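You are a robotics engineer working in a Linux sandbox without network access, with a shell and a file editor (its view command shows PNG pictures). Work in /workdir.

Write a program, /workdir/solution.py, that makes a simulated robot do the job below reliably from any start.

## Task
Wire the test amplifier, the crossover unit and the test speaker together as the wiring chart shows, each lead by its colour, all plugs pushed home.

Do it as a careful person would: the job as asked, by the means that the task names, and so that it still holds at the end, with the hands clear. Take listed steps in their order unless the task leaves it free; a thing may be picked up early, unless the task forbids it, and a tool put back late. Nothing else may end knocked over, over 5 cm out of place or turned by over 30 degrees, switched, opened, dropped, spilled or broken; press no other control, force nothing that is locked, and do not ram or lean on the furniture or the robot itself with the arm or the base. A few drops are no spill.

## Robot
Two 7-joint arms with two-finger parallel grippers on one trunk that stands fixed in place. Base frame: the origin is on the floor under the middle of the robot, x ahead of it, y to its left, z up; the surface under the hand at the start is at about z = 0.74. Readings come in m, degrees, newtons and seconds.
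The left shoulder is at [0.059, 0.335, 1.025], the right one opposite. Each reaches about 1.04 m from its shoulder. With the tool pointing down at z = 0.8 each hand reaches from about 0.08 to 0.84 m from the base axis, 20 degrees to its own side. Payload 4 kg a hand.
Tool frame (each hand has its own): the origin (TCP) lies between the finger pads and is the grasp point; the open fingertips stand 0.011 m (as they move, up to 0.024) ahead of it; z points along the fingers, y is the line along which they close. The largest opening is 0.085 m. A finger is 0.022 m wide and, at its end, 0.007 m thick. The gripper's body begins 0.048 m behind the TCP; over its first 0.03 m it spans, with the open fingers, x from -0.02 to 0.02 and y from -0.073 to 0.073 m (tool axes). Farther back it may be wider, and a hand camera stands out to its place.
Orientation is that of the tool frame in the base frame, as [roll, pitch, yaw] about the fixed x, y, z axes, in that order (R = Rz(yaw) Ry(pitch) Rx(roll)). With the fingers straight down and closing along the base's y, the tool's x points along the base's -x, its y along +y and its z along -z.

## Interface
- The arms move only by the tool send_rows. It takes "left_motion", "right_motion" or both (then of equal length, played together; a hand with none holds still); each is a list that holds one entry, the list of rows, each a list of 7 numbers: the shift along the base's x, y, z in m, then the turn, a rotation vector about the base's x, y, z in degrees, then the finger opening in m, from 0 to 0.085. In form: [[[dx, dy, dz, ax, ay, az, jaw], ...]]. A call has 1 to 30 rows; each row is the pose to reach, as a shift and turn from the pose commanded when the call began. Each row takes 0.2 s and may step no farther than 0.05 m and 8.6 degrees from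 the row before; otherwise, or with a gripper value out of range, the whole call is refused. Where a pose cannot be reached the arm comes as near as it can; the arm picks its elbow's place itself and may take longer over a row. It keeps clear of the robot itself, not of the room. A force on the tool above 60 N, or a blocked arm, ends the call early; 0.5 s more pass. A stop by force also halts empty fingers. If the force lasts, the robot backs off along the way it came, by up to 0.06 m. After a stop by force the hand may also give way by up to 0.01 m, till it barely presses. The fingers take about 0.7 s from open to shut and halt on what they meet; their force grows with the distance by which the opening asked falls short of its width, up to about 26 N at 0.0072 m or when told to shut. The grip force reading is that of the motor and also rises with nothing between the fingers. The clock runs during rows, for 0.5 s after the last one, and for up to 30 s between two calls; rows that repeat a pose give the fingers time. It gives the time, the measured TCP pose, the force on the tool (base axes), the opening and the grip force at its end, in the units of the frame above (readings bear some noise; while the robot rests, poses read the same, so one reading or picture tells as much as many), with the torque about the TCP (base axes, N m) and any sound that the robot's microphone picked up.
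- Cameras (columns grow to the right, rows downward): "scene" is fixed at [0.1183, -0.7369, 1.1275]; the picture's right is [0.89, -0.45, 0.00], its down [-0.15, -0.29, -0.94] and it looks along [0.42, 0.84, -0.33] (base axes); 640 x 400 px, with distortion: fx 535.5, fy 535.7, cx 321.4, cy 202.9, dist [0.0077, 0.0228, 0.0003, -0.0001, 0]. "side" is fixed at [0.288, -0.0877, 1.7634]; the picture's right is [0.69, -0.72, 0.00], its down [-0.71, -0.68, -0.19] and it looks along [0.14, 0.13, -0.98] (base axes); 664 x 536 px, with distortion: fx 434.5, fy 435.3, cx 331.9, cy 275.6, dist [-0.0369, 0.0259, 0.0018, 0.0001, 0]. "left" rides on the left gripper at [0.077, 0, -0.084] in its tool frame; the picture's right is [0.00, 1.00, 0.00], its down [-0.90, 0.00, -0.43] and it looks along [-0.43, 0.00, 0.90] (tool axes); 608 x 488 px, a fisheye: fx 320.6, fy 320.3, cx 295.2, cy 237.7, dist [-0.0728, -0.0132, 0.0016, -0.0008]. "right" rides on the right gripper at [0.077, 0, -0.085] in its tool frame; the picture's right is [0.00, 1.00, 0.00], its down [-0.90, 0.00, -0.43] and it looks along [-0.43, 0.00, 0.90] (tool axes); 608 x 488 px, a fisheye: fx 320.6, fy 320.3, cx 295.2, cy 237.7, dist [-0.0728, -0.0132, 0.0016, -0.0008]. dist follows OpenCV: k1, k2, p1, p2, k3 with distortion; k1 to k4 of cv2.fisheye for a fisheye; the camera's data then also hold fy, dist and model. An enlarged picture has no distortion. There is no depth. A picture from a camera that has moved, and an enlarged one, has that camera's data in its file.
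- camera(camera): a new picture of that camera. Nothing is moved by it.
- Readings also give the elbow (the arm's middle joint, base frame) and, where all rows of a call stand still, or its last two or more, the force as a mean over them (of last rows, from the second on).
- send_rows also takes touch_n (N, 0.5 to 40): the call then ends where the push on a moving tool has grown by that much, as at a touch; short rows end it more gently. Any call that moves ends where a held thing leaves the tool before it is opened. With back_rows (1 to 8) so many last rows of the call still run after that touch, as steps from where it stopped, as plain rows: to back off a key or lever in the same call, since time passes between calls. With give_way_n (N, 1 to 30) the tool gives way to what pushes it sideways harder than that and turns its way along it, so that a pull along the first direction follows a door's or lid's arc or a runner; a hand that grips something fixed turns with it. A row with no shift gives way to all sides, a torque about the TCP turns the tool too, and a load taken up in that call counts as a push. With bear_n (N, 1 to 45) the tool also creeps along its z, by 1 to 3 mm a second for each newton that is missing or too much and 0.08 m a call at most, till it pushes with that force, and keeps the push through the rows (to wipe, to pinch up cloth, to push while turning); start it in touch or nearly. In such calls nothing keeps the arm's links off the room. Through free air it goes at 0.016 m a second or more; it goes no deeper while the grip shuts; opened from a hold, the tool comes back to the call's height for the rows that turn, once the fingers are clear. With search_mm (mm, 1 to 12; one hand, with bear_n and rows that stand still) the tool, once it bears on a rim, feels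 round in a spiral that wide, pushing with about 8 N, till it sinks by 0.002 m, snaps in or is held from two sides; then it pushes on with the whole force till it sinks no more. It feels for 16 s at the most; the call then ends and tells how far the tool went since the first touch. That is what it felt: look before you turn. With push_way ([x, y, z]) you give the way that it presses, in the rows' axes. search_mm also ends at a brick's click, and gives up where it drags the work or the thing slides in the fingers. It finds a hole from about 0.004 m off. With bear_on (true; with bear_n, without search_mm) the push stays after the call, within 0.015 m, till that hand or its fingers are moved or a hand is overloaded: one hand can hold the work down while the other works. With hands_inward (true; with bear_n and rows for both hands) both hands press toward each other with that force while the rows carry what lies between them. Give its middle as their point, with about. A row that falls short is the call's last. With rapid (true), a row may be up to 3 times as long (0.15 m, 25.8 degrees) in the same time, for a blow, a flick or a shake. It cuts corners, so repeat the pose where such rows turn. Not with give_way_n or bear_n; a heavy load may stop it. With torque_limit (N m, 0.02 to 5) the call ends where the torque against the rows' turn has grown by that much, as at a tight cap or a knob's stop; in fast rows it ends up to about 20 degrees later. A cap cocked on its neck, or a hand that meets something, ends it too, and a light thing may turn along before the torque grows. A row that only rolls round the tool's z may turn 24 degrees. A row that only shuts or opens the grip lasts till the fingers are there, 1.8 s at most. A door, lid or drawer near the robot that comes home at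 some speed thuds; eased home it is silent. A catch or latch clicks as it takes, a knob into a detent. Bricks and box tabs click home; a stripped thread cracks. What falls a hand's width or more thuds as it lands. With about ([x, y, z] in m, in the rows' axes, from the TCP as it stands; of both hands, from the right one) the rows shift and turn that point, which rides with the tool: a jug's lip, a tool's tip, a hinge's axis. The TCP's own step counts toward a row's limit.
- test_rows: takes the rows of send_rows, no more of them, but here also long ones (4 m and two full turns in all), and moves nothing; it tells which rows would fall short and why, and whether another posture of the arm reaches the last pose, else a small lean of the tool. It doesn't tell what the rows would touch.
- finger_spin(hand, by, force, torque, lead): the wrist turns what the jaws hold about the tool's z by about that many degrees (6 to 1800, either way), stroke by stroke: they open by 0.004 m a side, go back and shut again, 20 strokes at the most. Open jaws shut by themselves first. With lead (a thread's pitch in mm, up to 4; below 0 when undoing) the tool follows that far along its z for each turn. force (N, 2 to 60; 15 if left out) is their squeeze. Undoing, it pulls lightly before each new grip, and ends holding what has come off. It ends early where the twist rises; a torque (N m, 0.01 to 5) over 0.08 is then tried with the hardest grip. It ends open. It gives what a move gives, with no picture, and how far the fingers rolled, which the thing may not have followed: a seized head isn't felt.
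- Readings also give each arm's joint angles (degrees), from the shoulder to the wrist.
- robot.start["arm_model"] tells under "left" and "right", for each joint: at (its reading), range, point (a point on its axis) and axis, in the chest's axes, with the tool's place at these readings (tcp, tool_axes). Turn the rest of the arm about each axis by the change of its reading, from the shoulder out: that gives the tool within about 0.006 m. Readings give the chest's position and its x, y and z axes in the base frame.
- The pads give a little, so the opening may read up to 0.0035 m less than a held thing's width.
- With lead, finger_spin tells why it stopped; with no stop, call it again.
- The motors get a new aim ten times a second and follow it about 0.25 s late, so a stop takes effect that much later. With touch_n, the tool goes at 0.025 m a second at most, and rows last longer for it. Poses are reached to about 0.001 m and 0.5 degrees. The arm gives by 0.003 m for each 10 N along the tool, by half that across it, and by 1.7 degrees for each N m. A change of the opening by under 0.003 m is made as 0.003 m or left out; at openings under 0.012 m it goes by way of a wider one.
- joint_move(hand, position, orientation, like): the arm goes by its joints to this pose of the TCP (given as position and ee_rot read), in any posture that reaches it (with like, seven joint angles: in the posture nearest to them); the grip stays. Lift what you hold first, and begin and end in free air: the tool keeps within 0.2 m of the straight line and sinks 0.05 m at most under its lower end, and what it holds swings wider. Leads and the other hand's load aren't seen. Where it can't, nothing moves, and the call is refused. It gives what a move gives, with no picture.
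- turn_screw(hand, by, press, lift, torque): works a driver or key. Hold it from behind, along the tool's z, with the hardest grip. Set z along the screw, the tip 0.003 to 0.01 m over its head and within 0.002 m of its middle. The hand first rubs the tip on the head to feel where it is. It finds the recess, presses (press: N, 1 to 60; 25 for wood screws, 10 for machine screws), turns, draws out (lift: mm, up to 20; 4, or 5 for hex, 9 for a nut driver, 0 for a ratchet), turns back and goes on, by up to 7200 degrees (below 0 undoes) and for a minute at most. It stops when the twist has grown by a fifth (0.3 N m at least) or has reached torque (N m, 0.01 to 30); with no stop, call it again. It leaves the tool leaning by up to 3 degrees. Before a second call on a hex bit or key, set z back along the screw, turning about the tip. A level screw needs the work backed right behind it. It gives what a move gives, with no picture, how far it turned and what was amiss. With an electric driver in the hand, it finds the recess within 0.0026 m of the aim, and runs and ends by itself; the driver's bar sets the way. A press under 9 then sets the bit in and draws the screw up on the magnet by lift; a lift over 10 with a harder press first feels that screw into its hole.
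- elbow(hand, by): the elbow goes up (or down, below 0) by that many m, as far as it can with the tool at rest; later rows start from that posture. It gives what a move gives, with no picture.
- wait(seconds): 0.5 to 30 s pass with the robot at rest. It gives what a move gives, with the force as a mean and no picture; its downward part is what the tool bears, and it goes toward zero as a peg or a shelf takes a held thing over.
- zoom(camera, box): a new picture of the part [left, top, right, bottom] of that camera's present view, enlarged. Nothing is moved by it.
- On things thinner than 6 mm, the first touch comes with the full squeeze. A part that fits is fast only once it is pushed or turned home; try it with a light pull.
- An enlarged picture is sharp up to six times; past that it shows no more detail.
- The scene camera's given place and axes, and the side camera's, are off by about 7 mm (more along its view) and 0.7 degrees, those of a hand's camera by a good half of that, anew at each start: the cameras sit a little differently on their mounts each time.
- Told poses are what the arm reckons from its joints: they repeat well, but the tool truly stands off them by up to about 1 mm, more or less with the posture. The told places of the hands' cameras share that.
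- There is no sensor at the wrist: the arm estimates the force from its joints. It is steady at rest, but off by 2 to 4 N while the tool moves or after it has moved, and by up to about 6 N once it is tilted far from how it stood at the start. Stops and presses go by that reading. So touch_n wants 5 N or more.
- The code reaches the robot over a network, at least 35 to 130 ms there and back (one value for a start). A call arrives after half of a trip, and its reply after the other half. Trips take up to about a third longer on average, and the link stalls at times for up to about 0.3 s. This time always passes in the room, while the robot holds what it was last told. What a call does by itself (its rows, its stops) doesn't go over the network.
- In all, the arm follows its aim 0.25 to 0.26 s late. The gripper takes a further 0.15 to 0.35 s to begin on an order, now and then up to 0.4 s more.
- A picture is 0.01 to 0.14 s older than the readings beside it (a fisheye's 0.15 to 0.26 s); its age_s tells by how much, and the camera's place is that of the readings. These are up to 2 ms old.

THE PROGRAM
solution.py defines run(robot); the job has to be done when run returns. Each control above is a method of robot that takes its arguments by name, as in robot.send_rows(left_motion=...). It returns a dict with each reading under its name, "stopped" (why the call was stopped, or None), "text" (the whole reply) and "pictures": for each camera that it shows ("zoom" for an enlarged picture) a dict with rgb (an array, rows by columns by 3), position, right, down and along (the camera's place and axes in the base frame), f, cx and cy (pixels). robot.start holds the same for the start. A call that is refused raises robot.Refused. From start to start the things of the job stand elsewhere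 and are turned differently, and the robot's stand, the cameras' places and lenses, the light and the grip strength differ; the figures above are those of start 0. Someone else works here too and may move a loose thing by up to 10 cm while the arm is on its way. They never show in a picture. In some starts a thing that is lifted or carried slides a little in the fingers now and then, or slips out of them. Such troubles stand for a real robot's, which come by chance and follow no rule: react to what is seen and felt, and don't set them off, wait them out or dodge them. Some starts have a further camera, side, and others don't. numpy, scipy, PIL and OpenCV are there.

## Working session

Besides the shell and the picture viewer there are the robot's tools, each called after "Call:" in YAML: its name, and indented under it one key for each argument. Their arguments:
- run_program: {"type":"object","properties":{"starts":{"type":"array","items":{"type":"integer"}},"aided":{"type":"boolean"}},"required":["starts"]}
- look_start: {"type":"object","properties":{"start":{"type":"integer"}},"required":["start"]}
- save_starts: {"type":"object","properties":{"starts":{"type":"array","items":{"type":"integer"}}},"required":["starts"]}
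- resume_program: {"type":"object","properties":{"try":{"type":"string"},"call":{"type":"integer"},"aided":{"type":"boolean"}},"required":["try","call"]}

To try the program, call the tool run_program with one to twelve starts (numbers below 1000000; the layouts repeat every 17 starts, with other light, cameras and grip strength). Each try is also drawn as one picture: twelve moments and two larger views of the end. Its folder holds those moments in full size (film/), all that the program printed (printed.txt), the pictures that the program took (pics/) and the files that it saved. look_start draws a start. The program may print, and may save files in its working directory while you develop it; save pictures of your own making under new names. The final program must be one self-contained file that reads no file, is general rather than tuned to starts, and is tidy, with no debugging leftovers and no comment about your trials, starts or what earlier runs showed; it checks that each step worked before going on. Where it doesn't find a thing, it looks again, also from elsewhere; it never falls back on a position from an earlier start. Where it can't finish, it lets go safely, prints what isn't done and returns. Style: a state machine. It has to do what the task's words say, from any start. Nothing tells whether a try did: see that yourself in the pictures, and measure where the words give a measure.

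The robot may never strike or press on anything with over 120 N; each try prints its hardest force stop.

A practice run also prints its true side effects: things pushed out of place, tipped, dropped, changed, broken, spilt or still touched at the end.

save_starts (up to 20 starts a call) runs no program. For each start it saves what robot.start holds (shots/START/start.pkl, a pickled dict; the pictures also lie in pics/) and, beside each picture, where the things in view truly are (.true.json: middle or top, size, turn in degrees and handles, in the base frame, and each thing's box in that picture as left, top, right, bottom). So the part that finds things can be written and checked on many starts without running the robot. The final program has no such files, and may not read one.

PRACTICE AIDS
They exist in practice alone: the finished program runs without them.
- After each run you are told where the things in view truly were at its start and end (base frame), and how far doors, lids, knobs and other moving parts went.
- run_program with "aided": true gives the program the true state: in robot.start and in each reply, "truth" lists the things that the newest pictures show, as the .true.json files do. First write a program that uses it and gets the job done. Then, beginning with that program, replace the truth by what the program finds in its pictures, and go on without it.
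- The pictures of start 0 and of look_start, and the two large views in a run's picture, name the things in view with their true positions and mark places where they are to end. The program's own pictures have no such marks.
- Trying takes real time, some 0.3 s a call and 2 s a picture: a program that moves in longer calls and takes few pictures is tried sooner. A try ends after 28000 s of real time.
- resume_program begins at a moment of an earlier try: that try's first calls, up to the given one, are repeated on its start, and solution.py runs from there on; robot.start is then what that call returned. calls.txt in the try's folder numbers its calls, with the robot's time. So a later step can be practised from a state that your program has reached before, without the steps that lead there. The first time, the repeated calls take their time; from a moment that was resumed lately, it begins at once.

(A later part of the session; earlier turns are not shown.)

Call:
run_program:
  starts: [0,5,11]

```text
start 0: the program ran to its end; ended at 319 s after 214 calls; force stops 0; side effects: none; picture: runs/010_start0/film.png
truly, at the start (base frame, m): black lead middle [0.408, 0.124, 0.743]; black plug middle [0.528, 0.165, 0.747], turned -83.0 degrees; black plug middle [0.535, 0.117, 0.747], turned -83.0 degrees; red lead middle [0.433, 0.249, 0.743]; red plug middle [0.543, 0.313, 0.747], turned -71.0 degrees; red plug middle [0.559, 0.268, 0.747], turned -71.0 degrees; blue lead middle [0.357, -0.217, 0.743]; blue plug middle [0.482, -0.235, 0.747], turned -109.0 degrees; blue plug middle [0.467, -0.28, 0.747], turned -109.0 degrees; green lead middle [0.438, 0.03, 0.743]; green plug middle [0.561, 0.06, 0.747], turned -88.0 degrees; green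 plug middle [0.563, 0.012, 0.747], turned -88.0 degrees; yellow lead middle [0.329, -0.056, 0.743]; yellow plug middle [0.455, -0.045, 0.747], turned -96.0 degrees; yellow plug middle [0.45, -0.093, 0.747], turned -96.0 degrees; test speaker middle [0.685, -0.25, 0.786], turned -90.0 degrees
truly, at the end (base frame, m): black lead middle [0.479, 0.135, 0.761]; black plug middle [0.598, 0.203, 0.782], turned -90.0 degrees; black plug middle [0.599, 0.069, 0.782], turned -90.0 degrees; red lead middle [0.479, 0.186, 0.762]; red plug middle [0.598, 0.257, 0.782], turned -90.0 degrees; red plug middle [0.599, 0.117, 0.782], turned -90.0 degrees; blue lead middle [0.493, -0.111, 0.76]; blue plug middle [0.599, 0.009, 0.782], turned -90.0 degrees; blue plug middle [0.599, -0.23, 0.782], turned -90.0 degrees; green lead middle [0.494, -0.162, 0.762]; green plug middle [0.599, -0.039, 0.782], turned -90.0 degrees; green plug middle [0.598, -0.285, 0.782], turned -90.0 degrees; yellow lead middle [0.477, -0.133, 0.766]; yellow plug middle [0.599, -0.087, 0.782], turned -90.0 degrees; yellow plug middle [0.599, -0.175, 0.782], turned -90.0 degrees; black thumb nut middle [0.35, -0.48, 0.748], turned 90.0 degrees
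Green lead, speaker COM: there is no room for the fingers.
All ten plugs are home.

start 5: the program ran to its end; ended at 601 s after 380 calls; force stops 0; side effects: none; picture: runs/010_start5/film.png
truly, at the start (base frame, m): black lead middle [0.416, 0.001, 0.744]; black plug middle [0.531, 0.071, 0.747], turned -68.0 degrees; black plug middle [0.533, 0.019, 0.747], turned -65.0 degrees; red lead middle [0.37, 0.221, 0.743]; red plug middle [0.497, 0.217, 0.747], turned -103.0 degrees; red plug middle [0.487, 0.17, 0.747], turned -103.0 degrees; blue lead middle [0.425, -0.439, 0.743]; blue plug middle [0.537, -0.381, 0.747], turned -74.0 degrees; blue plug middle [0.551, -0.427, 0.747], turned -74.0 degrees; green lead middle [0.386, -0.067, 0.744]; green plug middle [0.496, -0.03, 0.747], turned -88.0 degrees; green plug middle [0.521, -0.07, 0.747], turned -85.0 degrees; yellow lead middle [0.43, -0.177, 0.743]; yellow plug middle [0.548, -0.132, 0.747], turned -81.0 degrees; yellow plug middle [0.556, -0.18, 0.747], turned -81.0 degrees; test speaker middle [0.679, -0.35, 0.786], turned -93.0 degrees
truly, at the end (base frame, m): black lead middle [0.538, -0.12, 0.789]; black plug middle [0.598, -0.031, 0.782], turned -91.0 degrees; black plug middle [0.551, -0.055, 0.753], turned -29.0 degrees; red lead middle [0.469, 0.075, 0.761]; red plug middle [0.578, 0.152, 0.782], turned -85.0 degrees; red plug middle [0.599, 0.017, 0.782], turned -90.0 degrees; blue lead middle [0.489, -0.207, 0.76]; blue plug middle [0.598, -0.091, 0.782], turned -91.0 degrees; blue plug middle [0.594, -0.326, 0.782], turned -93.0 degrees; green lead middle [0.489, -0.257, 0.763]; green plug middle [0.598, -0.139, 0.782], turned -90.0 degrees; green plug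 middle [0.591, -0.381, 0.782], turned -93.0 degrees; yellow lead middle [0.483, -0.197, 0.764]; yellow plug middle [0.597, -0.187, 0.782], turned -91.0 degrees; yellow plug middle [0.596, -0.271, 0.782], turned -93.0 degrees; spike box middle [0.415, 0.46, 0.748], turned -6.0 degrees
Green lead, crossover COM: there is no room for the fingers.
Green lead, crossover COM: there is no room for the fingers.
Black lead, crossover IN-: there is no room for the fingers.
Green lead, crossover COM: there is no room for the fingers.
Black lead, crossover IN-: there is no room for the fingers.
Green lead, crossover COM: there is no room for the fingers.
Black lead, crossover IN-: there is no room for the fingers.
Green lead, crossover COM: there is no room for the fingers.
Black lead, crossover IN-: there is no room for the fingers.
Black lead, amplifier MINUS: there is no room for the fingers.
Green lead, crossover COM: there is no room for the fingers.
Black lead, amplifier MINUS: there is no room for the fingers.
Black lead, amplifier MINUS: there is no room for the fingers.
Black lead, amplifier MINUS: there is no room for the fingers.
Black lead, amplifier MINUS: there is no room for the fingers.
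Black lead, amplifier MINUS: there is no room for the fingers.
Black lead, amplifier MINUS: there is no room for the fingers.
Black lead, amplifier MINUS: there is no room for the fingers.
Red lead, crossover IN+: the plug stands out.
Red lead, crossover IN+: no snap was heard.
Blue lead, crossover LOW: the plug stands out.
Blue lead, crossover LOW: no snap was heard.
Not done: the black plug is not home in amplifier MINUS.

start 11: the program ran to its end; ended at 456 s after 274 calls; force stops 0; side effects: none; picture: runs/010_start11/film.png
truly, at the start (base frame, m): black lead middle [0.49, 0.206, 0.746]; black plug middle [0.617, 0.231, 0.747], turned -86.0 degrees; black plug middle [0.608, 0.212, 0.747], turned -79.0 degrees; red lead middle [0.447, 0.361, 0.743]; red plug middle [0.574, 0.354, 0.747], turned -104.0 degrees; red plug middle [0.562, 0.307, 0.747], turned -104.0 degrees; blue lead middle [0.438, -0.127, 0.743]; blue plug middle [0.556, -0.081, 0.747], turned -80.0 degrees; blue plug middle [0.565, -0.128, 0.747], turned -80.0 degrees; green lead middle [0.502, 0.177, 0.744]; green plug middle [0.622, 0.138, 0.747], turned -120.0 degrees; green plug middle [0.601, 0.098, 0.747], turned -119.0 degrees; yellow lead middle [0.465, 0.008, 0.743]; yellow plug middle [0.59, 0.024, 0.747], turned -93.0 degrees; yellow plug middle [0.587, -0.023, 0.747], turned -93.0 degrees; test amplifier middle [0.762, 0.344, 0.777], turned -90.0 degrees
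truly, at the end (base frame, m): black lead middle [0.551, 0.283, 0.761]; black plug middle [0.43, 0.191, 0.747], turned -25.0 degrees; black plug middle [0.663, 0.202, 0.782], turned 83.0 degrees; red lead middle [0.552, 0.314, 0.761]; red plug middle [0.674, 0.369, 0.782], turned -94.0 degrees; red plug middle [0.67, 0.249, 0.782], turned -97.0 degrees; blue lead middle [0.58, 0.001, 0.767]; blue plug middle [0.657, 0.142, 0.782], turned -97.0 degrees; blue plug middle [0.698, -0.13, 0.782], turned -90.0 degrees; green lead middle [0.594, -0.022, 0.788]; green plug middle [0.651, 0.094, 0.782], turned -97.0 degrees; green plug middle [0.699, -0.184, 0.782], turned -91.0 degrees; yellow lead middle [0.556, -0.028, 0.76]; yellow plug middle [0.645, 0.047, 0.782], turned -97.0 degrees; yellow plug middle [0.699, -0.075, 0.782], turned -90.0 degrees; black thumb nut middle [0.45, -0.38, 0.748], turned 90.0 degrees
Black lead, crossover IN-: there is no room for the fingers.
Black lead, amplifier MINUS: there is no room for the fingers.
Black lead, amplifier MINUS: there is no room for the fingers.
Black lead, amplifier MINUS: there is no room for the fingers.
Black lead, amplifier MINUS: there is no room for the fingers.
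Black lead, amplifier MINUS: the hand did not get over the plug.
Black lead, amplifier MINUS: there is no room for the fingers.
Black lead, amplifier MINUS: there is no room for the fingers.
Black lead, amplifier MINUS: there is no room for the fingers.
Not done: the black plug is not home in amplifier MINUS.
```

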